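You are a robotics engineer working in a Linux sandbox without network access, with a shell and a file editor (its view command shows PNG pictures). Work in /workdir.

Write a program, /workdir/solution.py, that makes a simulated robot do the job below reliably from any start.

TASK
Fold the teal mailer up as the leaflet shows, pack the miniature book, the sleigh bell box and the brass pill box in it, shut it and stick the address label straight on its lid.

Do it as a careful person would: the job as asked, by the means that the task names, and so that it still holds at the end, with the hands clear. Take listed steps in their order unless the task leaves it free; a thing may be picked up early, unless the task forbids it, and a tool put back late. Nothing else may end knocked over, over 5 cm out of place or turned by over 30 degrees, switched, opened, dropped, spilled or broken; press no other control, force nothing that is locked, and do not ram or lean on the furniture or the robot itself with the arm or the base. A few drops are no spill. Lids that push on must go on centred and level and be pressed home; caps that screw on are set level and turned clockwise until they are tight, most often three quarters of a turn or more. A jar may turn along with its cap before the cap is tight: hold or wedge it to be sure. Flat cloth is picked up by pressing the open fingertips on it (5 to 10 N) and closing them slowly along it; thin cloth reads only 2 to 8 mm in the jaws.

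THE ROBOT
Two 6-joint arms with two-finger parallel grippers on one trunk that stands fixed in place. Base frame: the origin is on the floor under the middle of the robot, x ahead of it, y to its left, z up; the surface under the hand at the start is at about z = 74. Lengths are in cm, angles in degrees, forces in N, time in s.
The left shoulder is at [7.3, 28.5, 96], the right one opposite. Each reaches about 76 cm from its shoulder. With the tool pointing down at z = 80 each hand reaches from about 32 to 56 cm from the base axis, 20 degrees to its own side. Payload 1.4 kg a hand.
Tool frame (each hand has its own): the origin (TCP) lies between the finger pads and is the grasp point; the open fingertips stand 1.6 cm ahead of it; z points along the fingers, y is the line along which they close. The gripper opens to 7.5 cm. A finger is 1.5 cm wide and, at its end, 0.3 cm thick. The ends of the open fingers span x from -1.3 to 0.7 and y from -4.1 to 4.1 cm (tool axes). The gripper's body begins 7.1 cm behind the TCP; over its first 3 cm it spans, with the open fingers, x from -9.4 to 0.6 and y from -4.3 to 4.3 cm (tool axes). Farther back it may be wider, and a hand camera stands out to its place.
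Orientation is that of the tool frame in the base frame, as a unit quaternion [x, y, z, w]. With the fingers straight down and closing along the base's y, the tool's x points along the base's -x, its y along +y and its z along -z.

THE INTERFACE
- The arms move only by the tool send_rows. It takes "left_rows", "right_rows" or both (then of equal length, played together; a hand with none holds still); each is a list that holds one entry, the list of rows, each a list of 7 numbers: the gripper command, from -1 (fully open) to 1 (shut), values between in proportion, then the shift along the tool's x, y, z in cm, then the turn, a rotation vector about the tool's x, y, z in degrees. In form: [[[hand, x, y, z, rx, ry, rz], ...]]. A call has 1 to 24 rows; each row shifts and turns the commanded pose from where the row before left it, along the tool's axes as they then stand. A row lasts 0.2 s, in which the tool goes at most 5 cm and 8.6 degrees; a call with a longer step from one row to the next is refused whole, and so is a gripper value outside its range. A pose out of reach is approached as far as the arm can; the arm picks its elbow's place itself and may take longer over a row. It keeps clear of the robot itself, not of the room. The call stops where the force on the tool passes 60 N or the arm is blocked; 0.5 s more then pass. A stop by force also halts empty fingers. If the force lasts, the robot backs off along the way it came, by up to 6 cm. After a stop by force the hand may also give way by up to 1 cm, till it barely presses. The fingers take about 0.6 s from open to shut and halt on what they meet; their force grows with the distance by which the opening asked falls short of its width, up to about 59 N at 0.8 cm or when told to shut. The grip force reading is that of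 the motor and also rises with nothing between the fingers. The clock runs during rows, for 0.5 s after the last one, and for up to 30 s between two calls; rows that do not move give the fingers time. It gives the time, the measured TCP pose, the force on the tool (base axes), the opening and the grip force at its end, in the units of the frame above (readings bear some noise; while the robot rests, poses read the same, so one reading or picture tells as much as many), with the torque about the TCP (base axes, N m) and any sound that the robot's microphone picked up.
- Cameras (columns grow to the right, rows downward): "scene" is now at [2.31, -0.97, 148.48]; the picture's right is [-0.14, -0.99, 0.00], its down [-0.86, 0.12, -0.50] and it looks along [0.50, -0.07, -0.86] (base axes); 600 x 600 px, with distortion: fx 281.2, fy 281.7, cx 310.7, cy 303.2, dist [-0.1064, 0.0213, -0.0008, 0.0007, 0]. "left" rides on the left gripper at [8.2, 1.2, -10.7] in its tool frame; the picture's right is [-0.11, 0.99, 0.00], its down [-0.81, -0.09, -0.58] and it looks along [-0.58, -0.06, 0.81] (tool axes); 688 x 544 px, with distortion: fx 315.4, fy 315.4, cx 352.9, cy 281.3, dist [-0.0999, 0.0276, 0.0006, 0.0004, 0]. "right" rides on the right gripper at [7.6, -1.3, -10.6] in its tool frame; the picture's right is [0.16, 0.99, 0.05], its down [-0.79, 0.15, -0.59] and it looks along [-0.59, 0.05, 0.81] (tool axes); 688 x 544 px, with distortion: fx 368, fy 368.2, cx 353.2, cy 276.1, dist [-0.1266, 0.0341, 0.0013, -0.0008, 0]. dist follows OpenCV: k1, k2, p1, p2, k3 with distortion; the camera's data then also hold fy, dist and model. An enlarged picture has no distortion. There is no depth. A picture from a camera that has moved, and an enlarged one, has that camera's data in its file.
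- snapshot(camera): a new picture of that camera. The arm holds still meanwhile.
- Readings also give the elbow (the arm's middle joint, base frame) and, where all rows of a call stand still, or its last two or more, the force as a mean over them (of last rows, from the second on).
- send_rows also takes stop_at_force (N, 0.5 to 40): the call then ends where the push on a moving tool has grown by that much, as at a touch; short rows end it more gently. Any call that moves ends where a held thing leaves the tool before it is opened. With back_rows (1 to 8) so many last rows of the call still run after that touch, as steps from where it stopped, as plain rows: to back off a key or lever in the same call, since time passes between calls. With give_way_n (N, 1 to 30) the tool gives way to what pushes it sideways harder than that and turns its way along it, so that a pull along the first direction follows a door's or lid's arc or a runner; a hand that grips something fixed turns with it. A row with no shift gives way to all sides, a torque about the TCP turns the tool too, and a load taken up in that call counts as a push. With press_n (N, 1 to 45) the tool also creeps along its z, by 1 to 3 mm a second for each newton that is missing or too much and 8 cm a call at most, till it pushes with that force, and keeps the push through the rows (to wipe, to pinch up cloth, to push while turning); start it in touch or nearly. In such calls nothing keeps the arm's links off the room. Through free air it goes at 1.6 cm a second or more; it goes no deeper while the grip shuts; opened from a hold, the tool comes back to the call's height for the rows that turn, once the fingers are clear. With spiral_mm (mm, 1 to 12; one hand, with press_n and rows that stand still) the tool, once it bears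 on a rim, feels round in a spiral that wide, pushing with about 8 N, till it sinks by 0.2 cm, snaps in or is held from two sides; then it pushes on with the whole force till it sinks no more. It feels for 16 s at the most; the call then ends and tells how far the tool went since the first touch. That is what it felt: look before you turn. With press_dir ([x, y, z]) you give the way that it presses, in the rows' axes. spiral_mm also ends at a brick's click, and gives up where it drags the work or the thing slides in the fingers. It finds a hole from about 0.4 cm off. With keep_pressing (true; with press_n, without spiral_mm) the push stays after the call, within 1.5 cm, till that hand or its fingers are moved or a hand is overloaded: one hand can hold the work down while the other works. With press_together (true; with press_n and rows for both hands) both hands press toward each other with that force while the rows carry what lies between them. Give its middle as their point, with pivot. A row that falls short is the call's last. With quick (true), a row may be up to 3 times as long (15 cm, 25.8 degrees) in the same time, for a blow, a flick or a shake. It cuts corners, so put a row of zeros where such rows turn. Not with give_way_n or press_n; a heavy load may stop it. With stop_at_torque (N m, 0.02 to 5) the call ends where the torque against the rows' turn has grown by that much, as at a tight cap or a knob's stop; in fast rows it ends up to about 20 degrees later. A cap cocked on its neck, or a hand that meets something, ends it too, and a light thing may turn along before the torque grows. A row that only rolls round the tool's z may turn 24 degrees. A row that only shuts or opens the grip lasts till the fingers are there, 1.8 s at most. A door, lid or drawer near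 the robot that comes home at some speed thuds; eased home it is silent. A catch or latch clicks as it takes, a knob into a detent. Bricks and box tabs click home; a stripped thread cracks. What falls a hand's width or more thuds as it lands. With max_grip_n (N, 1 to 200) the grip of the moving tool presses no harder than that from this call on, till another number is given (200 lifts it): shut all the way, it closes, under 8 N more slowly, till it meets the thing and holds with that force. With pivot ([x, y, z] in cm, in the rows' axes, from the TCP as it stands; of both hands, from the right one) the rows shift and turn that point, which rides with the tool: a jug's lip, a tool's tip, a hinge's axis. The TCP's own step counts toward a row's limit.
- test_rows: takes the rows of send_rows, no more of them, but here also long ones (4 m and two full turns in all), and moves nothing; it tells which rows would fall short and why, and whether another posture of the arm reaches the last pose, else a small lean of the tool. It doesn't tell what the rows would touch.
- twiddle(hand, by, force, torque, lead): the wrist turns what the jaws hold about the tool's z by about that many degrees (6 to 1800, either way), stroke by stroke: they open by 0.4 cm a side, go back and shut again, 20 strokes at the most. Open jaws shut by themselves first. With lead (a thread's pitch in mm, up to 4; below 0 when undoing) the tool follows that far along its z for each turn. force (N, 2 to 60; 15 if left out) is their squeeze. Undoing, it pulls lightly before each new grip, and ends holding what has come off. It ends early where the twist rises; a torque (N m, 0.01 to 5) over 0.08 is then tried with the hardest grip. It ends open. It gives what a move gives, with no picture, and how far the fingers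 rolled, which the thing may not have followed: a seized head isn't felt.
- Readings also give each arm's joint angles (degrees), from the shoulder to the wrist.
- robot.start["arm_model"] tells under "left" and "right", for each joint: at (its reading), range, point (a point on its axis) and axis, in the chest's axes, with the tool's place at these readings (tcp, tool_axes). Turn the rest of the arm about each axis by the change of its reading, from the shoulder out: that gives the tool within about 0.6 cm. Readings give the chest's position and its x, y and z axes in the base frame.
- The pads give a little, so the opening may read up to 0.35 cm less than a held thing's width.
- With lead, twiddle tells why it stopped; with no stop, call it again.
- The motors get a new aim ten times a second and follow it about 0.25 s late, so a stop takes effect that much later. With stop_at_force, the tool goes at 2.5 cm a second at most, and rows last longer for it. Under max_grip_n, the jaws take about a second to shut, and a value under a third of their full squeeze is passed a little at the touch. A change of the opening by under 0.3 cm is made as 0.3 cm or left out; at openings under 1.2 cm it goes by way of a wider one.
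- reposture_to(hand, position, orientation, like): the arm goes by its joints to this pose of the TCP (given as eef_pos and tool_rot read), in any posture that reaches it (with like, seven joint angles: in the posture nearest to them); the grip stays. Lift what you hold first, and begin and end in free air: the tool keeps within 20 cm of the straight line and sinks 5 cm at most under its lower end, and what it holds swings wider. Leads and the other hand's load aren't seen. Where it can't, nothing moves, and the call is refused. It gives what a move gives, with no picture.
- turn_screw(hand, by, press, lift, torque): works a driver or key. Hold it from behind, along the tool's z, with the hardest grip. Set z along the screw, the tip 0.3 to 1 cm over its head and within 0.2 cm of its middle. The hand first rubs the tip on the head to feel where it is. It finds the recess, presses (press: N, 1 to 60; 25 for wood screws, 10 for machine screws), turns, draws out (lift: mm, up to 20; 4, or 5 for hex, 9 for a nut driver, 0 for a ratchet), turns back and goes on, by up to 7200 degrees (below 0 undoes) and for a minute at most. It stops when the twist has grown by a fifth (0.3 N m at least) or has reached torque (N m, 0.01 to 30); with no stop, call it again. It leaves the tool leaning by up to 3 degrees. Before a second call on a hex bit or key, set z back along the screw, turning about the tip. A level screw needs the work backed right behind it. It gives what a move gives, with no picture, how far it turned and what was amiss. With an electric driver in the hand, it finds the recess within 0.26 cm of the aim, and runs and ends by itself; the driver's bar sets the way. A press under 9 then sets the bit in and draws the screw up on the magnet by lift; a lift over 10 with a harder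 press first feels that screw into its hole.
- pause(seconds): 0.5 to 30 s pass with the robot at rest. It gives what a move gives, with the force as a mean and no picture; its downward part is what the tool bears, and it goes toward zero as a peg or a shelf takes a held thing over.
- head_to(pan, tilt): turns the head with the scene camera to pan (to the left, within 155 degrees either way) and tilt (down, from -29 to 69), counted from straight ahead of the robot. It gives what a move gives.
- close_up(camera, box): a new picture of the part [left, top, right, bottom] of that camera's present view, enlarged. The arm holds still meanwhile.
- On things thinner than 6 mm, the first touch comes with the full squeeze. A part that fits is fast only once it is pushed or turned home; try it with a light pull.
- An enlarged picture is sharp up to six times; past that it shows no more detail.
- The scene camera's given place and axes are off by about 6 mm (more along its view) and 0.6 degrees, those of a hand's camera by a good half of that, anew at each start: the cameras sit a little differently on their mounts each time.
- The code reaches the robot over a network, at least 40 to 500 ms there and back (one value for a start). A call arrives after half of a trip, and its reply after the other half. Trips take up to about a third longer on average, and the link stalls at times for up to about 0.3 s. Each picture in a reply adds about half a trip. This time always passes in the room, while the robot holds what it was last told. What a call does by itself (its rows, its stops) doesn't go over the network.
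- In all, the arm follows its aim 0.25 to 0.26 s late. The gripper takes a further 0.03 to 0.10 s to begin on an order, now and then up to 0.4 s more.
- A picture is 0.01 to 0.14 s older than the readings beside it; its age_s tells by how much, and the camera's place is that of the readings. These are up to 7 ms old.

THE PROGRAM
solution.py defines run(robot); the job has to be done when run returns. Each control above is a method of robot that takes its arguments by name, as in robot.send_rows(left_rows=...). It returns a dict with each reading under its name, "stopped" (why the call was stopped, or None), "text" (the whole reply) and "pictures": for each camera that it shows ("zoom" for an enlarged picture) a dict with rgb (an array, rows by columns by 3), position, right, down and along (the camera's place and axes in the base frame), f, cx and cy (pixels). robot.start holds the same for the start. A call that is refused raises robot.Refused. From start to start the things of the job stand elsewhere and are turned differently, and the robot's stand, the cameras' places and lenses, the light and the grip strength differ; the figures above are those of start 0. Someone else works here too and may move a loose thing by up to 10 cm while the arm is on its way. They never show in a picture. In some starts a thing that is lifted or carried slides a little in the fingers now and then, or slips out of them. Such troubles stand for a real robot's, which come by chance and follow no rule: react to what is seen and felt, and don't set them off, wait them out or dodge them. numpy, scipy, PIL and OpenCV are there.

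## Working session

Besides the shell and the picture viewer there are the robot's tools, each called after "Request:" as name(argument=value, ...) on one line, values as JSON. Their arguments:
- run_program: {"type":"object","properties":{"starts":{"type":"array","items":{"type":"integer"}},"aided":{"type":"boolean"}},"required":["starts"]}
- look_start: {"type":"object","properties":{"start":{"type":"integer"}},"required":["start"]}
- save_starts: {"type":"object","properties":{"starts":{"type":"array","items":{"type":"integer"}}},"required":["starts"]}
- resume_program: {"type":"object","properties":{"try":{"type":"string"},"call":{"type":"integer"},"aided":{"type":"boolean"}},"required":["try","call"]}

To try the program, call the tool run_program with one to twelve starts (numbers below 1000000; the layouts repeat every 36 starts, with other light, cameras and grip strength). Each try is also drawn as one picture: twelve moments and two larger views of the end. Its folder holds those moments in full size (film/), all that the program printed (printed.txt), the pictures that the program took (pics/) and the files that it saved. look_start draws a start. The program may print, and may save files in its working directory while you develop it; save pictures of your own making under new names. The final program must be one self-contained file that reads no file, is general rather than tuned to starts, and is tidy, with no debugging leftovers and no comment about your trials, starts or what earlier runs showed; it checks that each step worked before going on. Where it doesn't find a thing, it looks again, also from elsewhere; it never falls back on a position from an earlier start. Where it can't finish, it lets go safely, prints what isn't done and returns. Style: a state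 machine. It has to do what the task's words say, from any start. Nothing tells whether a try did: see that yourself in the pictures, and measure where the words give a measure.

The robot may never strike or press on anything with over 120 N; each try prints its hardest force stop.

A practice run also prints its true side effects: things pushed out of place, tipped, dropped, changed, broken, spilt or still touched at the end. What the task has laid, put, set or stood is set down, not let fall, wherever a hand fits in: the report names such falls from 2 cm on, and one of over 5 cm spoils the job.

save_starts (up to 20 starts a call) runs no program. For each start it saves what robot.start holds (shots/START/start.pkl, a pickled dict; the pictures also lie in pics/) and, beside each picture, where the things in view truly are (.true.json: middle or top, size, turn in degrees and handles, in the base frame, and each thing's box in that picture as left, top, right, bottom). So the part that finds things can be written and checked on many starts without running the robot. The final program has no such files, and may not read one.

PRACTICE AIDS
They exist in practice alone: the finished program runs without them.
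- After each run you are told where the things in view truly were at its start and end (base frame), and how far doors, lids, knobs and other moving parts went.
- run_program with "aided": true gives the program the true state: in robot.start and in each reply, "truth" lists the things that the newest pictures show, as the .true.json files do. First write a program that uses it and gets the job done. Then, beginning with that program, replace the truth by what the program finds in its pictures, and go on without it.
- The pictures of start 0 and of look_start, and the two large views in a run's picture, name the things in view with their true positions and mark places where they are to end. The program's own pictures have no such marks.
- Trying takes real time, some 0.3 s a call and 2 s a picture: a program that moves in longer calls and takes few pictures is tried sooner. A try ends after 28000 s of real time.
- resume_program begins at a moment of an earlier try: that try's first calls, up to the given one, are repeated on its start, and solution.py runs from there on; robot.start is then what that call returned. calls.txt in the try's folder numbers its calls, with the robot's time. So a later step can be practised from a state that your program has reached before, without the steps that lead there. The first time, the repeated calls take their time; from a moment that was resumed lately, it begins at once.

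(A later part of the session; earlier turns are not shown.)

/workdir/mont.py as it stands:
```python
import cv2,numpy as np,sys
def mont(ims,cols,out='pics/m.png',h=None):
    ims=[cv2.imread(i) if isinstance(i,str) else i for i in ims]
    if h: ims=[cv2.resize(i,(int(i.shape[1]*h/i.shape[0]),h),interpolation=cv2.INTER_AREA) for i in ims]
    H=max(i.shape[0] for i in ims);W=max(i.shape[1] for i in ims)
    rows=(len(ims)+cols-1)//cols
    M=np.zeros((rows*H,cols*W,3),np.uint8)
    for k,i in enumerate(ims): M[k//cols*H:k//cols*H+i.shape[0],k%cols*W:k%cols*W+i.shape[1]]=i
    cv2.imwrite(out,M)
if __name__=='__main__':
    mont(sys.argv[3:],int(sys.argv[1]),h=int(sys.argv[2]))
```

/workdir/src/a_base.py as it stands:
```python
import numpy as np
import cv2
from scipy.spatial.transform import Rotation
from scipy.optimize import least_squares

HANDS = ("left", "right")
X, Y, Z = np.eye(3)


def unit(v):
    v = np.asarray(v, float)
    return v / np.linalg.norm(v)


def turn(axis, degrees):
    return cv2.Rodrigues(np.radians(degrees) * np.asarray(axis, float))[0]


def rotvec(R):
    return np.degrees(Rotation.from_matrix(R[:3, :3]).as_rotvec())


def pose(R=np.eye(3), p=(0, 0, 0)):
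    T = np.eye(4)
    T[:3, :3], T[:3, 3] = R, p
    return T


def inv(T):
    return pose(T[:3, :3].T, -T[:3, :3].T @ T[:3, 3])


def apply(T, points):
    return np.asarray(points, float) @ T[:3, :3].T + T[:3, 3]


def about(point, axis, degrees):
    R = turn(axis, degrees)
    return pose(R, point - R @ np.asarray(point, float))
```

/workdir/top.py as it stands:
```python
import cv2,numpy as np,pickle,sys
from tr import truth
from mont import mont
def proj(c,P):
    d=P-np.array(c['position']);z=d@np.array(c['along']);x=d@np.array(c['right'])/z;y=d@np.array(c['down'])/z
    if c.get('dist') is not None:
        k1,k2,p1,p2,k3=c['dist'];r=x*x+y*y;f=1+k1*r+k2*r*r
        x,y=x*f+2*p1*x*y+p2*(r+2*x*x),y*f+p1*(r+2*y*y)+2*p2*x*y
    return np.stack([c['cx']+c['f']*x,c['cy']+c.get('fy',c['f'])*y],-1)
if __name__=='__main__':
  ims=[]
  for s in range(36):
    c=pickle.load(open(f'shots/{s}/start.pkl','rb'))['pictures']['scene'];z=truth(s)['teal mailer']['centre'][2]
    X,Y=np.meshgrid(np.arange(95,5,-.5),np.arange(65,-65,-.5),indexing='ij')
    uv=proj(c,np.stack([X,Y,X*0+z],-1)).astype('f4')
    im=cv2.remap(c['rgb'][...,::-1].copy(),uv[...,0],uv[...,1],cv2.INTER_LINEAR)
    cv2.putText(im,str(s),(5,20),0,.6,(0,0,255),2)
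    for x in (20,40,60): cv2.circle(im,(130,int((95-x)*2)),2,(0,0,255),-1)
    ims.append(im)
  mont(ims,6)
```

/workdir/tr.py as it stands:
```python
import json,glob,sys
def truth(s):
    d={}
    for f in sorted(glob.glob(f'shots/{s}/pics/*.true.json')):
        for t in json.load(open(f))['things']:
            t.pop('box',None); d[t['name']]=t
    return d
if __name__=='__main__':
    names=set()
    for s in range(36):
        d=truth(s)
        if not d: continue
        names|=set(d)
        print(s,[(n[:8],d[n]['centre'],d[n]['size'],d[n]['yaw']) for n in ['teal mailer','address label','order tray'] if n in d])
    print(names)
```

```bash
cd /workdir; head -42 runs/004_start3/printed.txt; ls runs/004_start3/pics; python3 mont.py 2 0 $(ls runs/004_start3/pics/*.png | tail -5 | head -4)
```

```text
start 0.0 [36.02, -32.69, 95.24] [0.46 1.03 0.46] [0.1, -0.2, 0.6] [-4.6, 17.2, 0.0, 91.1, 72.7, 89.7, -5.0] 7.5 None ['scene', 'right', 'left'] 0.0
still 1.4 [36.02, -32.69, 95.24] [0.46 1.03 0.46] [0.3, 0.6, -0.1] [-4.6, 17.2, 0.0, 91.1, 72.7, 89.7, -5.0] 7.5 None [] 1.5
still 2.4 [36.02, -32.69, 95.24] [0.46 1.03 0.46] [-0.3, 0.3, 0.0] [-4.6, 17.2, 0.0, 91.1, 72.7, 89.7, -5.0] 7.5 None [] 2.2
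still 3.4 [36.02, -32.69, 95.24] [0.46 1.03 0.46] [-0.3, 0.6, -0.2] [-4.6, 17.2, 0.0, 91.1, 72.7, 89.7, -5.0] 7.5 None [] 2.8
clock: 3.4
left_eef_pos: [29.98, 39.55, 95.11]
left_tool_rot: [-0.001, 1.0, 0.006, -0.003]
left_contact_force: [0.0, 0.5, -0.3]
left_mean force: [0.16, 0.25, 0.24]
left_moment: [-0.01, 0.01, -0.01]
left_opening: 7.5
left_gripper_force: 0.1
left_joint angles: [-18.2, 6.4, 0.0, 104.4, 69.2, 90.8, -18.1]
left_elbow: [10.71, 31.49, 122.2]
right_eef_pos: [36.02, -32.69, 95.24]
right_tool_rot: [-0.004, 1.0, 0.004, -0.009]
right_contact_force: [-0.3, 0.6, -0.2]
right_mean force: [-0.14, -0.03, -0.25]
right_moment: [-0.04, 0.01, -0.03]
right_opening: 7.5
right_gripper_force: 0.1
right_joint angles: [-4.6, 17.2, 0.0, 91.1, 72.7, 89.7, -5.0]
right_elbow: [15.79, -30.81, 121.21]
right joints allow a turn about the tool's z of: [130.0, -110.0]
chest position: [-0.01, 0.01, 96.0]
chest axes: [[1.0, 0.0, 0.0], [0.0, 1.0, 0.0], [0.0, 0.0, 1.0]]
head pan, tilt: [4.1, 68.5]
[0, 0, -5] 4.7 [36.01, -32.92, 99.99] [0.46 1.03 0.46] [-8.6, 1.7, -3.4] [-4.9, 17.4, 0.0, 80.1, 83.5, 89.7, -5.3] 7.5 None [] 3.6
[0, 0, 5] 5.9 [35.97, -32.84, 95.15] [0.34 1.15 0.46] [3.7, 0.1, 1.6] [-4.8, 17.2, 0.0, 91.3, 72.6, 89.7, -5.3] 7.5 None [] 4.4
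[0, 0, -5] 7.1 [35.96, -32.91, 100.05] [0.34 1.15 0.46] [-7.9, 1.3, -3.8] [-4.9, 17.4, 0.0, 80.0, 83.7, 89.7, -5.3] 7.5 None [] 5.5
[0, 0, 5] 8.3 [36.12, -32.74, 95.33] [0.46 0.8  0.57] [0.8, -0.2, 2.2] [-4.6, 17.3, 0.0, 90.8, 72.8, 89.7, -5.3] 7.5 None [] 6.3
[0, 5, 0] 9.7 [36.02, -27.92, 95.18] [0.46 1.15 0.57] [6.3, -1.2, 1.1] [3.3, 17.2, 0.0, 91.4, 72.5, 89.6, 2.8] 7.5 None [] 7.3
[0, -5, 0] 10.9 [35.92, -32.56, 95.13] [0.34 1.15 0.34] [-2.1, 2.0, -1.3] [-4.4, 17.2, 0.0, 91.4, 72.6, 89.7, -4.8] 7.5 None [] 8.1
[5, 0, 0] 12.2 [31.45, -32.75, 95.12] [0.34 1.15 0.34] [6.9, 0.0, 0.9] [-5.4, 7.5, 0.0, 103.4, 70.3, 89.7, -5.8] 7.5 None [] 9.1
[-5, 0, 0] 13.4 [35.87, -32.89, 95.05] [0.34 1.03 0.46] [-6.3, -1.7, -3.0] [-4.9, 16.9, 0.0, 92.0, 72.1, 89.7, -5.4] 7.5 None [] 10.0
y.1 14.4 [36.02, -32.73, 95.09] [0.34 0.8  0.46] [1.6, -1.5, 0.9] [-4.6, 17.1, 0.0, 91.6, 72.1, 89.7, -5.1] 7.5 None [] 10.6
y.1 15.4 [35.99, -32.75, 95.13] [0.34 0.92 0.46] [-0.8, -0.7, -0.4] [-4.6, 17.1, 0.0, 91.5, 72.3, 89.7, -5.2] 7.5 None [] 11.3
y.1 16.4 [36.05, -32.6, 95.22] [0.34 0.8  0.57] [3.5, -1.1, 0.3] [-4.4, 17.1, 0.0, 91.3, 72.4, 89.7, -5.0] 7.5 None [] 12.0
y.1 17.4 [36.1, -32.44, 95.21] [0.34 0.8  0.46] [0.4, -0.6, -0.6] [-4.1, 17.1, 0.0, 91.3, 72.4, 89.7, -4.7] 7.5 None [] 12.8
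y.1 18.4 [36.07, -32.35, 95.22] [0.34 0.8  0.46] [-1.5, 0.0, 0.4] [-4.0, 17.1, 0.0, 91.3, 72.4, 89.7, -4.5] 7.5 None [] 13.4
y.1 19.5 [36.07, -32.27, 95.23] [0.34 0.8  0.46] [1.1, -1.4, 0.4] [-3.9, 17.1, 0.0, 91.3, 72.4, 89.7, -4.4] 7.5 None [] 14.0
y.1 20.5 [36.09, -32.17, 95.22] [0.34 0.8  0.46] [1.1, -0.6, 0.8] [-3.7, 17.1, 0.0, 91.3, 72.4, 89.7, -4.2] 7.5 None [] 14.6
000_left.json
000_left.png
000_right.json
000_right.png
000_scene.json
000_scene.png
001_zoom.json
001_zoom.png
054_left.json
054_left.png
055_right.json
055_right.png
058_left.json
058_left.png
060_left.json
060_left.png
061_scene.json
061_scene.png
```

View /workdir/pics/m.png

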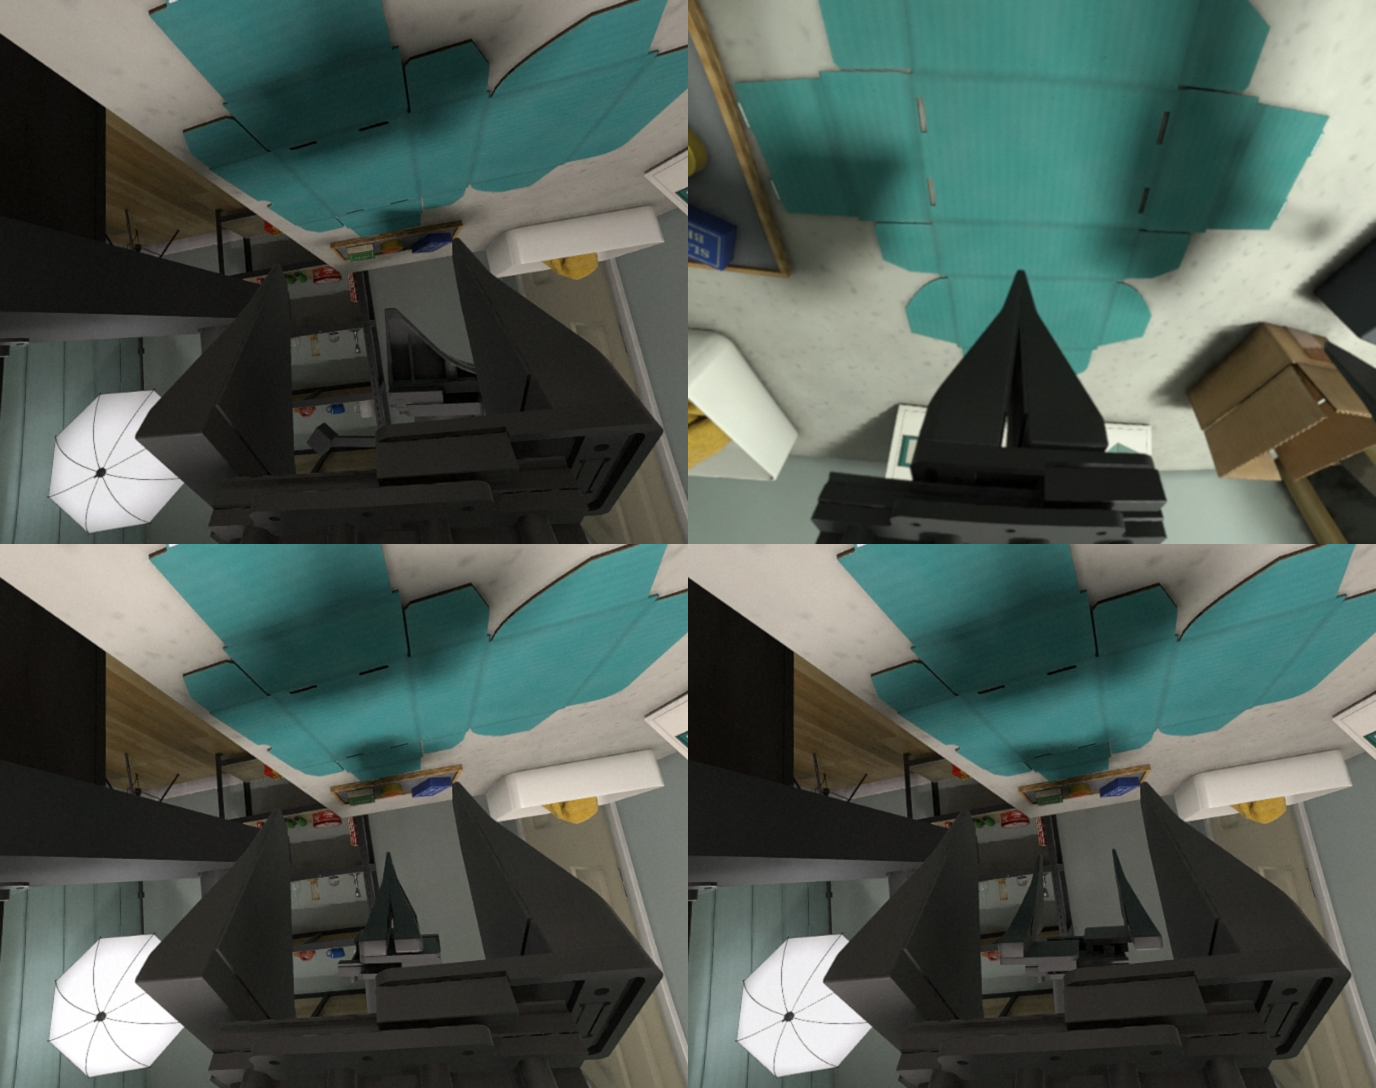

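```bash
cd /workdir; cat > src/b_arm.py <<'E'


DOWN = np.diag([-1.0, 1.0, -1.0])


class Kinematics:
    """One arm's chain, taken from the robot's own model."""

    def __init__(self, start, hand):
        model = start["arm_model"][hand]
        self.used = [i for i, (low, high) in enumerate(model["range"]) if high > low]
        chest = pose(np.array(start["chest axes"], float).T, start["chest position"])
        self.at = np.array(model["at"])[self.used]
        self.range = np.array(model["range"])[self.used]
        self.points = apply(chest, np.array(model["point"])[self.used])
        self.axes = np.array([unit(chest[:3, :3] @ model["axis"][i]) for i in self.used])
        axes = Rotation.from_matrix(np.array(model["tool_axes"]).T).as_matrix()
        self.tool = chest @ pose(axes, model["tcp"])

    def chain(self, q):
        """The tool's pose, and a point and the direction of each joint's axis."""
        T, points, axes = np.eye(4), [], []
        for point, axis, angle in zip(self.points, self.axes, q - self.at):
            points.append(apply(T, point))
            axes.append(T[:3, :3] @ axis)
            T = T @ about(point, axis, angle)
        return T @ self.tool, np.array(points), np.array(axes)

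    def solve(self, T, q):
        """Joint angles for a pose, and their least distance from a joint's end."""
        q = np.array(q, float)
        for _ in range(30):
            now, points, axes = self.chain(q)
            miss = np.r_[T[:3, 3] - now[:3, 3], 0.3 * rotvec(T[:3, :3] @ now[:3, :3].T)]
            if np.abs(miss).max() < 0.005:
                return q, min((q - self.range[:, 0]).min(), (self.range[:, 1] - q).min())
            J = np.c_[np.radians(np.cross(axes, now[:3, 3] - points)), 0.3 * axes].T
            step = np.linalg.solve(J.T @ J + 1e-5 * np.eye(len(q)), J.T @ miss)
            q += step * min(1.0, 25.0 / np.abs(step).max())
        return q, -90.0
E
cat > exp2.py <<'E'
import pickle,time
def rd(r,h): return pose(Rotation.from_quat(r[h+'_tool_rot']).as_matrix(), r[h+'_eef_pos'])
def rows(A,B,g,n):
    out=[];P=A;w=rotvec(inv(A)@B)
    for i in range(1,n+1):
        Q=pose(A[:3,:3]@turn(w,i/n),A[:3,3]+(B[:3,3]-A[:3,3])*i/n);D=inv(P)@Q;P=Q
        out.append([g,*map(float,D[:3,3]),*map(float,rotvec(D))])
    return out
def run(robot):
    r=robot.start
    cmd={h:rd(r,h) for h in HANDS};K={h:Kinematics(r,h) for h in HANDS}
    def go(g=1,**to):
        n=max(int(max(np.linalg.norm(T[:3,3]-cmd[h][:3,3])/4,np.linalg.norm(rotvec(inv(T)@cmd[h]))/8))+1 for h,T in to.items())
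        r=robot.send_rows(**{h+'_rows':[rows(cmd[h],T,g,n)] for h,T in to.items()})
        cmd.update(to)
        if r['stopped']: print(r['text'])
        for h in to: print(h,np.round(rd(r,h)[:3,3]-cmd[h][:3,3],2),np.round(rotvec(rd(r,h)@inv(cmd[h])),2))
        return r
    park={'left':pose(DOWN,[30,40,95]),'right':pose(DOWN,[30,-40,95])}
    go(**park)
    data={'start':robot.start,'tiles':[],'cal':[]}
    for x in (220,290,360):
        for y in (165,255):
            data['tiles'].append(robot.close_up(camera='scene',box=[x,y,x+100,y+100])['pictures']['zoom'])
    rng=np.random.default_rng(0)
    for h,s in (('right',-1),('left',1)):
        k=0
        while k<22:
            T=pose(turn(Z,-s*rng.uniform(-30,110))@turn(X,rng.uniform(-35,35))@turn(Y,rng.uniform(-25,25))@DOWN,[rng.uniform(33,50),-5+s*rng.uniform(-5,18),rng.uniform(79,90)])
            if K[h].solve(T,K[h].at)[1]<6: continue
            go(**{h:T});k+=1
            data['cal'].append((h,robot.snapshot(camera=h)))
        go(**{h:park[h]})
    go(g=-1,right=pose(DOWN,[40,-8,86]),left=pose(turn(Z,-90)@turn(Y,-45)@DOWN,[40,22,88]))
    data['grip']=[]
    for a in (0,90):
        go(g=-1,right=pose(turn(Z,a)@DOWN,[40,-8,84]))
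        data['grip'].append(robot.close_up(camera='left',box=[260,180,460,380]))
    go(g=-1,left=park['left'])
    go(g=-1,right=pose(turn(Z,30)@turn(Y,-60)@DOWN,[52,-5,100]))
    for a in (0,90,-90):
        go(g=-1,right=pose(turn(Z,20)@turn(Y,-115)@DOWN@turn(Z,a),[52,-8,115]))
        data['grip'].append(robot.close_up(camera='scene',box=[290,60,510,280]))
    pickle.dump(data,open('exp2.pkl','wb'))
E
cat src/a_base.py src/b_arm.py exp2.py > solution.py
```

```text
(no output)
```

Request:
run_program(starts=[3,39,75], aided=true)

```text
start 3: the program ran to its end; ended at 165 s after 110 calls; force stops 0; side effects: none; picture: runs/005_start3/film.png
truly, at the start (base frame, cm): teal mailer middle [39.1, -5.6, 73.8], turned -85.0 degrees; miniature book middle [34.7, -36.2, 75.0], turned 175.0 degrees; teal mailer inside top [39.5, -5.6, 74.0], turned -85.0 degrees; sleigh bell box middle [48.7, -37.6, 75.2], turned -117.0 degrees; brass pill box middle [40.9, -35.0, 75.0], turned -81.0 degrees; address label middle [41.8, 37.1, 81.2], turned -105.0 degrees; order tray middle [41.8, -36.0, 74.2], turned -91.0 degrees; teal mailer right inner wall middle [40.9, -25.4, 73.8], turned to 0.0 degrees (shut 90.0, open 0.0); label feeder middle [45.4, 36.2, 77.4], turned -105.0 degrees; teal mailer right wall top middle [40.6, -22.0, 73.8], turned to 0.0 degrees (shut 90.0, open 0.0); teal mailer right outer wall middle [40.3, -18.6, 73.8], turned to -0.0 degrees (shut 90.0, open 0.0); teal mailer right front ear middle [31.4, -18.5, 73.8], turned to -0.0 degrees (shut 90.0, open 0.0); mailing carton right flap middle [55.7, 31.5, 83.0], turned to 5.0 degrees (shut -90.0, open 60.0); teal mailer right back ear middle [49.1, -16.9, 73.8],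 turned to 0.0 degrees (shut 90.0, open 0.0); teal mailer left inner wall middle [37.3, 14.2, 73.8], turned to 0.0 degrees (shut 90.0, open 0.0); teal mailer front wall middle [30.2, -6.4, 73.8], turned to 0.0 degrees (shut 90.0, open 0.0)
truly, at the end (base frame, cm): teal mailer middle [39.4, -5.5, 73.8], turned -85.0 degrees; miniature book middle [34.7, -36.2, 75.0], turned 175.0 degrees; teal mailer inside top [39.8, -5.4, 74.0], turned -85.0 degrees; sleigh bell box middle [48.7, -37.6, 75.2], turned -117.0 degrees; brass pill box middle [40.9, -35.0, 75.0], turned -81.0 degrees; address label middle [41.8, 37.1, 81.2], turned -105.0 degrees; mailing carton right flap middle [55.7, 31.5, 83.0], turned to 5.0 degrees (shut -90.0, open 60.0); label feeder middle [45.4, 36.2, 77.4], turned -105.0 degrees; mailing carton front flap middle [65.2, 36.5, 83.4], turned to 6.0 degrees (shut -90.0, open 60.0); mailing carton back flap middle [63.0, 23.8, 83.4], turned to 4.0 degrees (shut -90.0, open 60.0); mailing carton middle [64.1, 30.1, 76.8], turned 170.0 degrees; mailing carton left flap middle [72.5, 28.7, 83.0], turned to 7.0 degrees (shut -90.0, open 60.0); teal mailer left inner wall middle [37.5, 14.4, 73.8], turned to 0.0 degrees (shut 90.0, open 0.0); teal mailer left outer wall middle [38.2, 7.5, 73.8], turned to -0.0 degrees (shut 90.0, open 0.0); teal mailer back wall middle [48.4, -4.6, 73.8], turned to -0.0 degrees (shut 90.0, open 0.0); teal mailer left back ear middle [47.1, 7.4, 73.8], turned to 0.0 degrees (shut 90.0, open 0.0)
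truly, parts that move: teal mailer right inner wall turns from 90 (shut) to 0 (open) degrees: 0 at the start, 0 to 0 on the way, -0 at the end; teal mailer right wall top turns from 90 (shut) to 0 (open) degrees: 0 at the start, 0 to 0 on the way, 0 at the end; teal mailer right outer wall turns from 90 (shut) to 0 (open) degrees: -0 at the start, -0 to -0 on the way, 0 at the end; teal mailer right front ear turns from 90 (shut) to 0 (open) degrees: -0 at the start, -0 to -0 on the way, -0 at the end; mailing carton right flap turns from -90 (shut) to 60 (open) degrees: 5 at the start, 5 to 5 on the way, 5 at the end; teal mailer right back ear turns from 90 (shut) to 0 (open) degrees: 0 at the start, 0 to 0 on the way, 0 at the end; teal mailer left inner wall turns from 90 (shut) to 0 (open) degrees: 0 at the start, 0 to 0 on the way, 0 at the end; teal mailer front wall turns from 90 (shut) to 0 (open) degrees: 0 at the start, 0 to 0 on the way, 0 at the end
0.13  0.15] [ 0.08 -0.34 -0.35]
right [0.19 0.02 0.46] [ 0.44 -0.62  0.33]
right [ 0.02 -0.1   0.23] [-0.54  0.19  0.47]
right [0.   0.13 0.17] [ 0.35 -0.03 -0.35]
right [ 0.11  0.05 -0.01] [-0.74  0.06  0.09]
right [-0.17  0.02  0.13] [-0.18  0.24 -0.43]
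right [ 0.01 -0.16 -0.29] [-0.04  0.41 -0.57]
right [-3.05 -0.85  3.13] [-12.82 -19.9   57.01]
right [ 9.09 -9.53  2.74] [-12.78 -19.64  56.41]
right [10.39 -7.73  3.56] [-12.12 -19.26  56.26]
right [  6.3  -12.97  -1.34] [-48.96 -18.73  23.94]
right [ 6.62 -9.12  2.92] [-48.51 -18.76  24.75]
right [ 7.47 -9.88  6.65] [-44.66 -16.65  17.61]
right [ 2.49 -7.19 -3.08] [-45.7  -16.16  18.4 ]
right [  2.97 -10.34  -5.17] [-45.01 -16.25  17.74]
right [  5.23 -15.01  -3.76] [-45.12 -16.35  17.33]
right [  4.91 -11.27  -1.6 ] [-45.37 -16.8   17.67]
right [  7.05 -10.5    3.97] [-45.51 -16.28  17.41]
right [  3.48 -12.67  -5.82] [-45.39 -16.51  17.88]
right [ 6.54  1.25 14.35] [-44.67 -16.35  17.77]
left [-0.09  0.17 -0.06] [ 0.37 -0.15  0.73]
left [0.04 0.09 0.03] [-0.3  -0.02  0.03]
left [-0.26 -0.05 -0.2 ] [-0.04  0.5   0.19]
left [ 2.01  8.87 -0.05] [  26.39  -16.83 -101.41]
left [-4.22  9.4  -2.39] [ 28.73   1.1  -78.56]
left [ 2.79 -1.99  0.23] [  4.53  -4.17 -41.98]
left [ 1.63 -0.37  0.3 ] [  4.13  -4.41 -41.9 ]
left [-3.15  4.28 -0.57] [  4.5   -4.38 -42.41]
left [-0.57 -5.33  0.1 ] [  4.89  -3.25 -41.66]
left [-2.22  4.22 -0.22] [  4.54  -4.72 -41.98]
left [-3.6  -6.8   0.23] [  4.47  -3.31 -42.25]
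left [-4.1  -3.99  0.3 ] [  4.37  -4.47 -41.85]
left [1.63 2.03 0.28] [  3.98  -4.52 -41.93]
left [-6.54 -1.95 -0.1 ] [  4.77  -4.33 -42.01]
left [-5.73  5.38 -1.16] [  4.37  -3.74 -42.33]
left [-8.65  4.71 -0.86] [  4.65  -4.62 -41.44]
left [ 4.56 -0.05  0.65] [  4.84  -4.37 -42.51]
left [ 1.03 -2.61  0.37] [  4.14  -3.52 -41.62]
left [-0.28 -7.07  0.87] [  4.26  -4.32 -42.05]
left [-10.15  -5.25  -0.72] [  4.76  -4.22 -42.05]
left [-3.74 -6.2   0.08] [  4.28  -3.48 -41.86]
left [-5.68 -2.02 -0.6 ] [  4.47  -4.25 -41.84]
left [22.2  -7.    2.19] [  4.49  -7.21 -47.85]
right [  2.28 -14.68   0.  ] [-45.16 -15.88  17.78]
left [ 7.66 -4.19  2.2 ] [ 12.53  -3.85 -30.33]
right [  3.26 -15.55   0.74] [-44.88 -16.58  17.53]
right [  3.36 -15.92   0.4 ] [-45.32 -16.17  17.09]
left [17.08 -4.03  5.75] [ 11.86  -4.19 -31.05]
right [-3.75 -2.14 -5.69] [-45.76 -15.87  17.77]
right [-8.8   9.08 -7.68] [-45.32 -16.45  17.45]
right [-8.92  8.7  -8.12] [-45.74 -15.97  17.46]
right [-8.83  8.68 -8.01] [-31.9   -6.32  24.18]

start 39: the program ran to its end; ended at 164 s after 110 calls; force stops 0; side effects: none; picture: runs/005_start39/film.png
truly, at the start (base frame, cm): teal mailer middle [39.1, -5.6, 73.8], turned -85.0 degrees; miniature book middle [34.7, -36.2, 75.0], turned 175.0 degrees; teal mailer inside top [39.5, -5.6, 74.0], turned -85.0 degrees; sleigh bell box middle [48.7, -37.6, 75.2], turned -117.0 degrees; brass pill box middle [40.9, -35.0, 75.0], turned -81.0 degrees; address label middle [41.8, 37.1, 81.2], turned -105.0 degrees; teal mailer left front ear middle [29.2, 5.7, 73.8], turned to -0.0 degrees (shut 90.0, open 0.0); teal mailer front wall middle [30.2, -6.4, 73.8], turned to 0.0 degrees (shut 90.0, open 0.0); teal mailer right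 inner wall middle [40.9, -25.4, 73.8], turned to 0.0 degrees (shut 90.0, open 0.0); teal mailer left outer wall middle [38.0, 7.3, 73.8], turned to -0.0 degrees (shut 90.0, open 0.0); teal mailer right wall top middle [40.6, -22.0, 73.8], turned to 0.0 degrees (shut 90.0, open 0.0); teal mailer right front ear middle [31.4, -18.5, 73.8], turned to -0.0 degrees (shut 90.0, open 0.0); teal mailer right outer wall middle [40.3, -18.6, 73.8], turned to -0.0 degrees (shut 90.0, open 0.0); teal mailer left wall top middle [37.7, 10.8, 73.8], turned to 0.0 degrees (shut 90.0, open 0.0); teal mailer left inner wall middle [37.3, 14.2, 73.8], turned to 0.0 degrees (shut 90.0, open 0.0); order tray middle [41.8, -36.0, 74.2], turned -91.0 degrees
truly, at the end (base frame, cm): teal mailer middle [39.7, -5.5, 73.8], turned -83.0 degrees; miniature book middle [34.7, -36.2, 75.0], turned 175.0 degrees; teal mailer inside top [40.1, -5.4, 74.0], turned -83.0 degrees; sleigh bell box middle [48.7, -37.6, 75.2], turned -116.0 degrees; brass pill box middle [40.9, -35.0, 75.0], turned -81.0 degrees; address label middle [41.8, 37.1, 81.2], turned -105.0 degrees; mailing carton right flap middle [55.7, 31.5, 83.0], turned to 5.0 degrees (shut -90.0, open 60.0); label feeder middle [45.4, 36.2, 77.4], turned -105.0 degrees; mailing carton front flap middle [65.2, 36.5, 83.4], turned to 6.0 degrees (shut -90.0, open 60.0); mailing carton back flap middle [63.0, 23.8, 83.4], turned to 4.0 degrees (shut -90.0, open 60.0); mailing carton middle [64.1, 30.1, 76.8], turned 170.0 degrees; mailing carton left flap middle [72.5, 28.7, 83.0], turned to 7.0 degrees (shut -90.0, open 60.0); teal mailer left outer wall middle [38.2, 7.4, 73.8], turned to -0.0 degrees (shut 90.0, open 0.0); teal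 mailer left inner wall middle [37.4, 14.3, 73.8], turned to 0.0 degrees (shut 90.0, open 0.0); teal mailer left back ear middle [47.1, 7.6, 73.8], turned to 0.0 degrees (shut 90.0, open 0.0); teal mailer back wall middle [48.7, -4.4, 73.8], turned to -0.0 degrees (shut 90.0, open 0.0)
truly, parts that move: teal mailer left front ear turns from 90 (shut) to 0 (open) degrees: -0 at the start, -0 to -0 on the way, 0 at the end; teal mailer front wall turns from 90 (shut) to 0 (open) degrees: 0 at the start, 0 to 0 on the way, 0 at the end; teal mailer right inner wall turns from 90 (shut) to 0 (open) degrees: 0 at the start, 0 to 0 on the way, 0 at the end; teal mailer left outer wall turns from 90 (shut) to 0 (open) degrees: -0 at the start, -0 to -0 on the way, -0 at the end; teal mailer right wall top turns from 90 (shut) to 0 (open) degrees: 0 at the start, 0 to 0 on the way, 0 at the end; teal mailer right front ear turns from 90 (shut) to 0 (open) degrees: -0 at the start, -0 to -0 on the way, 0 at the end; teal mailer right outer wall turns from 90 (shut) to 0 (open) degrees: -0 at the start, -0 to -0 on the way, -0 at the end; teal mailer left wall top turns from 90 (shut) to 0 (open) degrees: 0 at the start, 0 to 0 on the way, 0 at the end
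2 -0.04  0.09] [-0.08 -0.2  -0.03]
right [0.03 0.06 0.5 ] [ 0.51 -0.47  0.18]
right [-0.04 -0.04 -0.15] [-0.66 -0.06  0.65]
right [-0.18 -0.05  0.01] [ 0.16  0.17 -0.3 ]
right [ 0.04  0.13 -0.05] [-0.54 -0.12  0.3 ]
right [-0.06 -0.08  0.18] [-0.17  0.2  -0.32]
right [ 0.01  0.03 -0.13] [-0.04  0.29 -0.23]
right [-3.13 -0.73  3.47] [-13.22 -20.62  59.65]
right [ 9.41 -9.61  2.88] [-13.21 -19.89  59.3 ]
right [10.81 -7.62  3.86] [-12.02 -20.2   57.18]
right [  6.87 -13.34  -1.31] [-50.56 -19.18  22.74]
right [ 7.3  -9.21  2.92] [-50.25 -19.48  23.38]
right [ 8.12 -9.89  6.67] [-46.61 -17.68  16.51]
right [ 3.56 -7.06 -3.28] [-47.55 -17.39  16.8 ]
right [  3.94 -10.36  -5.33] [-46.5  -17.16  16.53]
right [  6.5  -14.86  -3.52] [-46.22 -19.    15.34]
right [  5.73 -11.54  -1.  ] [-47.31 -18.22  16.38]
right [  7.55 -10.55   4.58] [-47.12 -17.6   16.35]
right [  4.5  -12.66  -6.22] [-47.15 -17.7   16.66]
right [ 6.57  1.91 14.31] [-46.43 -17.34  16.86]
left [-0.14  0.17  0.12] [0.26 0.17 0.45]
left [-0.01  0.06  0.11] [-0.16 -0.13 -0.06]
left [-0.15 -0.16 -0.33] [0.12 0.53 0.02]
left [ 2.18  8.76 -0.19] [  26.49  -17.42 -101.73]
left [-4.27  9.4  -2.51] [ 28.57   1.55 -78.62]
left [ 2.7  -1.96  0.13] [  4.62  -3.65 -41.94]
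left [ 1.85 -0.3   0.3 ] [  4.19  -4.39 -42.15]
left [-3.04  4.33 -0.52] [  4.77  -4.19 -42.43]
left [-0.4  -5.22  0.18] [  5.1   -3.29 -41.88]
left [-2.13  4.34 -0.63] [  4.63  -4.51 -42.03]
left [-3.33 -6.95  0.25] [  4.86  -3.31 -42.35]
left [-4.14 -3.84 -0.07] [  4.73  -4.14 -41.82]
left [1.37 2.14 0.1 ] [  4.15  -3.91 -42.07]
left [-6.2  -1.65 -0.24] [  4.92  -4.54 -41.89]
left [-5.78  5.52 -1.26] [  4.23  -3.52 -42.17]
left [-8.72  5.06 -1.16] [  4.97  -4.11 -41.59]
left [4.7  0.28 0.3 ] [  4.76  -4.15 -42.23]
left [ 1.19 -2.41  0.05] [  4.54  -3.44 -41.56]
left [-0.49 -7.3   1.07] [  4.42  -4.15 -42.02]
left [-10.03  -5.24  -0.98] [  5.26  -3.36 -42.36]
left [-3.58 -6.12  0.01] [  4.58  -3.16 -42.21]
left [-5.72 -1.84 -0.62] [  4.9   -3.81 -41.81]
left [22.34 -7.01  1.95] [  4.49  -6.61 -47.82]
right [  3.36 -14.66   0.  ] [-46.76 -17.09  16.62]
left [ 7.81 -4.51  2.1 ] [ 12.66  -4.1  -30.52]
right [  4.23 -15.7    0.66] [-46.54 -17.69  16.38]
right [  4.13 -15.92   0.38] [-47.08 -17.2   16.11]
left [17.26 -3.89  5.6 ] [ 12.09  -3.84 -31.38]
right [-3.02 -2.   -5.89] [-47.46 -17.02  16.88]
right [-8.4   9.28 -8.27] [-47.02 -17.38  16.15]
right [-8.48  9.29 -8.66] [-47.29 -17.47  16.59]
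right [-8.37  9.23 -8.48] [-31.87  -5.62  23.77]

start 75: the program ran to its end; ended at 148 s after 110 calls; force stops 0; side effects: none; picture: runs/005_start75/film.png
truly, at the start (base frame, cm): teal mailer middle [39.1, -5.6, 73.8], turned -85.0 degrees; miniature book middle [34.7, -36.2, 75.0], turned 175.0 degrees; teal mailer inside top [39.5, -5.6, 74.0], turned -85.0 degrees; sleigh bell box middle [48.7, -37.6, 75.2], turned -117.0 degrees; brass pill box middle [40.9, -35.0, 75.0], turned -81.0 degrees; address label middle [41.8, 37.1, 81.2], turned -105.0 degrees; teal mailer left front ear middle [29.2, 5.7, 73.8], turned to -0.0 degrees (shut 90.0, open 0.0); teal mailer left outer wall middle [38.0, 7.3, 73.8], turned to -0.0 degrees (shut 90.0, open 0.0); teal mailer front wall middle [30.2, -6.4, 73.8], turned to 0.0 degrees (shut 90.0, open 0.0); teal mailer left wall top middle [37.7, 10.8, 73.8], turned to 0.0 degrees (shut 90.0, open 0.0); teal mailer left inner wall middle [37.3, 14.2, 73.8], turned to 0.0 degrees (shut 90.0, open 0.0); teal mailer right front ear middle [31.4, -18.5, 73.8], turned to -0.0 degrees (shut 90.0, open 0.0); teal mailer right inner wall middle [40.9, -25.4, 73.8], turned to 0.0 degrees (shut 90.0, open 0.0); teal mailer right wall top middle [40.6, -22.0, 73.8], turned to 0.0 degrees (shut 90.0, open 0.0); teal mailer right outer wall middle [40.3, -18.6, 73.8], turned to -0.0 degrees (shut 90.0, open 0.0); order tray middle [41.8, -36.0, 74.2], turned -91.0 degrees
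truly, at the end (base frame, cm): teal mailer middle [39.3, -5.6, 73.8], turned -85.0 degrees; miniature book middle [34.7, -36.2, 75.0], turned 175.0 degrees; teal mailer inside top [39.7, -5.5, 74.0], turned -85.0 degrees; sleigh bell box middle [48.7, -37.6, 75.2], turned -117.0 degrees; brass pill box middle [40.9, -35.0, 75.0], turned -81.0 degrees; address label middle [41.8, 37.1, 81.2], turned -105.0 degrees; mailing carton right flap middle [55.7, 31.5, 83.0], turned to 5.0 degrees (shut -90.0, open 60.0); label feeder middle [45.4, 36.2, 77.4], turned -105.0 degrees; mailing carton front flap middle [65.2, 36.5, 83.4], turned to 6.0 degrees (shut -90.0, open 60.0); mailing carton back flap middle [63.0, 23.8, 83.4], turned to 4.0 degrees (shut -90.0, open 60.0); mailing carton middle [64.1, 30.1, 76.8], turned 170.0 degrees; mailing carton left flap middle [72.5, 28.7, 83.0], turned to 7.0 degrees (shut -90.0, open 60.0); teal mailer left outer wall middle [38.1, 7.4, 73.8], turned to 0.0 degrees (shut 90.0, open 0.0); teal mailer left inner wall middle [37.4, 14.3, 73.8], turned to 0.0 degrees (shut 90.0, open 0.0); teal mailer back wall middle [48.3, -4.7, 73.8], turned to 0.0 degrees (shut 90.0, open 0.0); teal mailer left back ear middle [47.0, 7.3, 73.8], turned to 0.0 degrees (shut 90.0, open 0.0)
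truly, parts that move: teal mailer left front ear turns from 90 (shut) to 0 (open) degrees: -0 at the start, -0 to -0 on the way, 0 at the end; teal mailer left outer wall turns from 90 (shut) to 0 (open) degrees: -0 at the start, -0 to -0 on the way, 0 at the end; teal mailer front wall turns from 90 (shut) to 0 (open) degrees: 0 at the start, 0 to 0 on the way, -0 at the end; teal mailer left wall top turns from 90 (shut) to 0 (open) degrees: 0 at the start, 0 to 0 on the way, 0 at the end; teal mailer left inner wall turns from 90 (shut) to 0 (open) degrees: 0 at the start, 0 to 0 on the way, 0 at the end; teal mailer right front ear turns from 90 (shut) to 0 (open) degrees: -0 at the start, -0 to -0 on the way, 0 at the end; teal mailer right inner wall turns from 90 (shut) to 0 (open) degrees: 0 at the start, 0 to 0 on the way, -0 at the end; teal mailer right wall top turns from 90 (shut) to 0 (open) degrees: 0 at the start, 0 to 0 on the way, -0 at the end
0.05  0.07] [ 0.06 -0.36 -0.19]
right [ 0.16 -0.03  0.4 ] [ 0.31 -0.57  0.16]
right [-0.1  -0.03 -0.07] [-0.44  0.07  0.43]
right [-0.17  0.02  0.07] [0.37 0.02 0.03]
right [-0.02 -0.09 -0.11] [-0.65 -0.15  0.4 ]
right [-0.19 -0.05  0.17] [-0.16  0.17 -0.22]
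right [ 0.05 -0.04 -0.24] [-0.04  0.29 -0.23]
right [-3.1  -0.65  3.26] [-12.82 -19.78  57.04]
right [ 8.89 -9.4   2.69] [-12.54 -19.7   56.5 ]
right [10.36 -7.79  3.69] [-12.49 -19.4   56.21]
right [  6.06 -12.87  -1.46] [-48.81 -18.56  24.45]
right [ 6.53 -9.15  2.92] [-48.1  -19.04  24.79]
right [ 7.46 -9.77  6.47] [-44.13 -16.74  17.62]
right [ 2.57 -6.94 -3.12] [-45.13 -16.05  18.54]
right [  2.89 -10.1   -5.13] [-44.43 -16.15  18.34]
right [  5.18 -14.98  -3.68] [-44.81 -16.5   17.44]
right [  4.62 -11.2   -1.37] [-44.83 -16.64  18.15]
right [  6.73 -10.32   4.1 ] [-45.34 -16.43  17.4 ]
right [  3.3  -12.56  -5.78] [-45.24 -16.45  18.26]
right [ 6.83  1.07 14.49] [-44.66 -16.47  17.77]
left [ 0.07  0.28 -0.07] [ 0.15 -0.04  0.56]
left [-0.02  0.18  0.08] [-0.15 -0.24 -0.05]
left [-0.2  -0.14 -0.24] [-0.38  0.37  0.08]
left [ 2.07  8.8  -0.18] [  26.04  -16.85 -101.19]
left [-4.35  9.46 -2.43] [ 28.31   1.27 -78.48]
left [ 2.67 -1.91  0.18] [  4.21  -3.91 -41.83]
left [ 1.82 -0.27  0.17] [  3.97  -4.52 -42.21]
left [-2.88  4.47 -0.66] [  4.37  -4.47 -42.31]
left [-0.44 -5.1  -0.13] [  4.66  -3.26 -41.91]
left [-2.05  4.47 -0.54] [  4.69  -4.66 -42.02]
left [-3.36 -6.65 -0.26] [  4.66  -2.86 -41.94]
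left [-4.05 -3.81  0.15] [  4.3   -4.38 -41.86]
left [1.83 2.1  0.27] [  3.97  -4.5  -42.34]
left [-6.51 -1.69 -0.45] [  4.58  -4.4  -42.24]
left [-5.87  5.58 -1.47] [  4.06  -3.55 -42.1 ]
left [-8.75  4.97 -1.29] [  4.64  -4.29 -41.45]
left [4.66 0.03 0.37] [  4.69  -4.4  -42.35]
left [ 1.08 -2.39  0.13] [  4.31  -3.87 -41.66]
left [-0.37 -7.05  0.51] [  4.22  -4.24 -42.31]
left [-9.89 -5.05 -0.89] [  4.77  -4.02 -42.21]
left [-3.4  -6.09 -0.1 ] [  4.45  -3.84 -42.03]
left [-5.5  -1.69 -0.69] [  4.47  -4.12 -42.03]
left [22.55 -6.67  1.68] [  4.25  -6.73 -47.56]
right [  2.55 -14.66   0.29] [-44.78 -15.88  18.01]
left [ 8.31 -3.55  2.56] [ 13.43  -3.51 -27.77]
right [  3.49 -15.64   0.93] [-44.51 -16.57  17.64]
right [  3.42 -15.8    0.57] [-44.99 -16.34  17.76]
left [16.83 -3.21  6.29] [ 13.    -3.13 -28.2 ]
right [-3.99 -2.39 -5.35] [-45.62 -15.35  18.24]
right [-8.94  8.65 -7.52] [-45.1  -16.25  17.85]
right [-9.06  8.67 -7.81] [-45.13 -16.33  17.9 ]
right [-8.88  8.63 -7.62] [-31.77  -6.3   24.1 ]
```

```bash
cd /workdir; ls . runs/005_start3; cat > geo.py <<'E'
import pickle,numpy as np,cv2
from top import proj
exec(open('src/a_base.py').read())
d=pickle.load(open('runs/005_start3/exp2.pkl','rb'))
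M=pose(turn(Z,-85),[39.1,-5.6,73.95])
s=30
U,V=np.meshgrid(np.arange(-25,25,1/s),np.arange(31,-14,-1/s))
P=apply(M,np.stack([U,V,U*0],-1))
out=np.zeros(U.shape+(3,),np.uint8)
for c in d['tiles']:
    uv=proj(c,P).astype('f4');ok=(uv>1).all(-1)&(uv<598).all(-1)
    out[ok]=cv2.remap(c['rgb'][...,::-1].copy(),uv[...,0],uv[...,1],cv2.INTER_LINEAR)[ok]
cv2.imwrite('pics/m.png',out)
E
python3 geo.py
```

```text
.:
exp1.py
exp2.py
mont.py
pics
runs
shots
solution.py
src
start0
top.py
tr.py

runs/005_start3:
calls.txt
exp2.pkl
film
film.png
pics
printed.txt
solution.py
```

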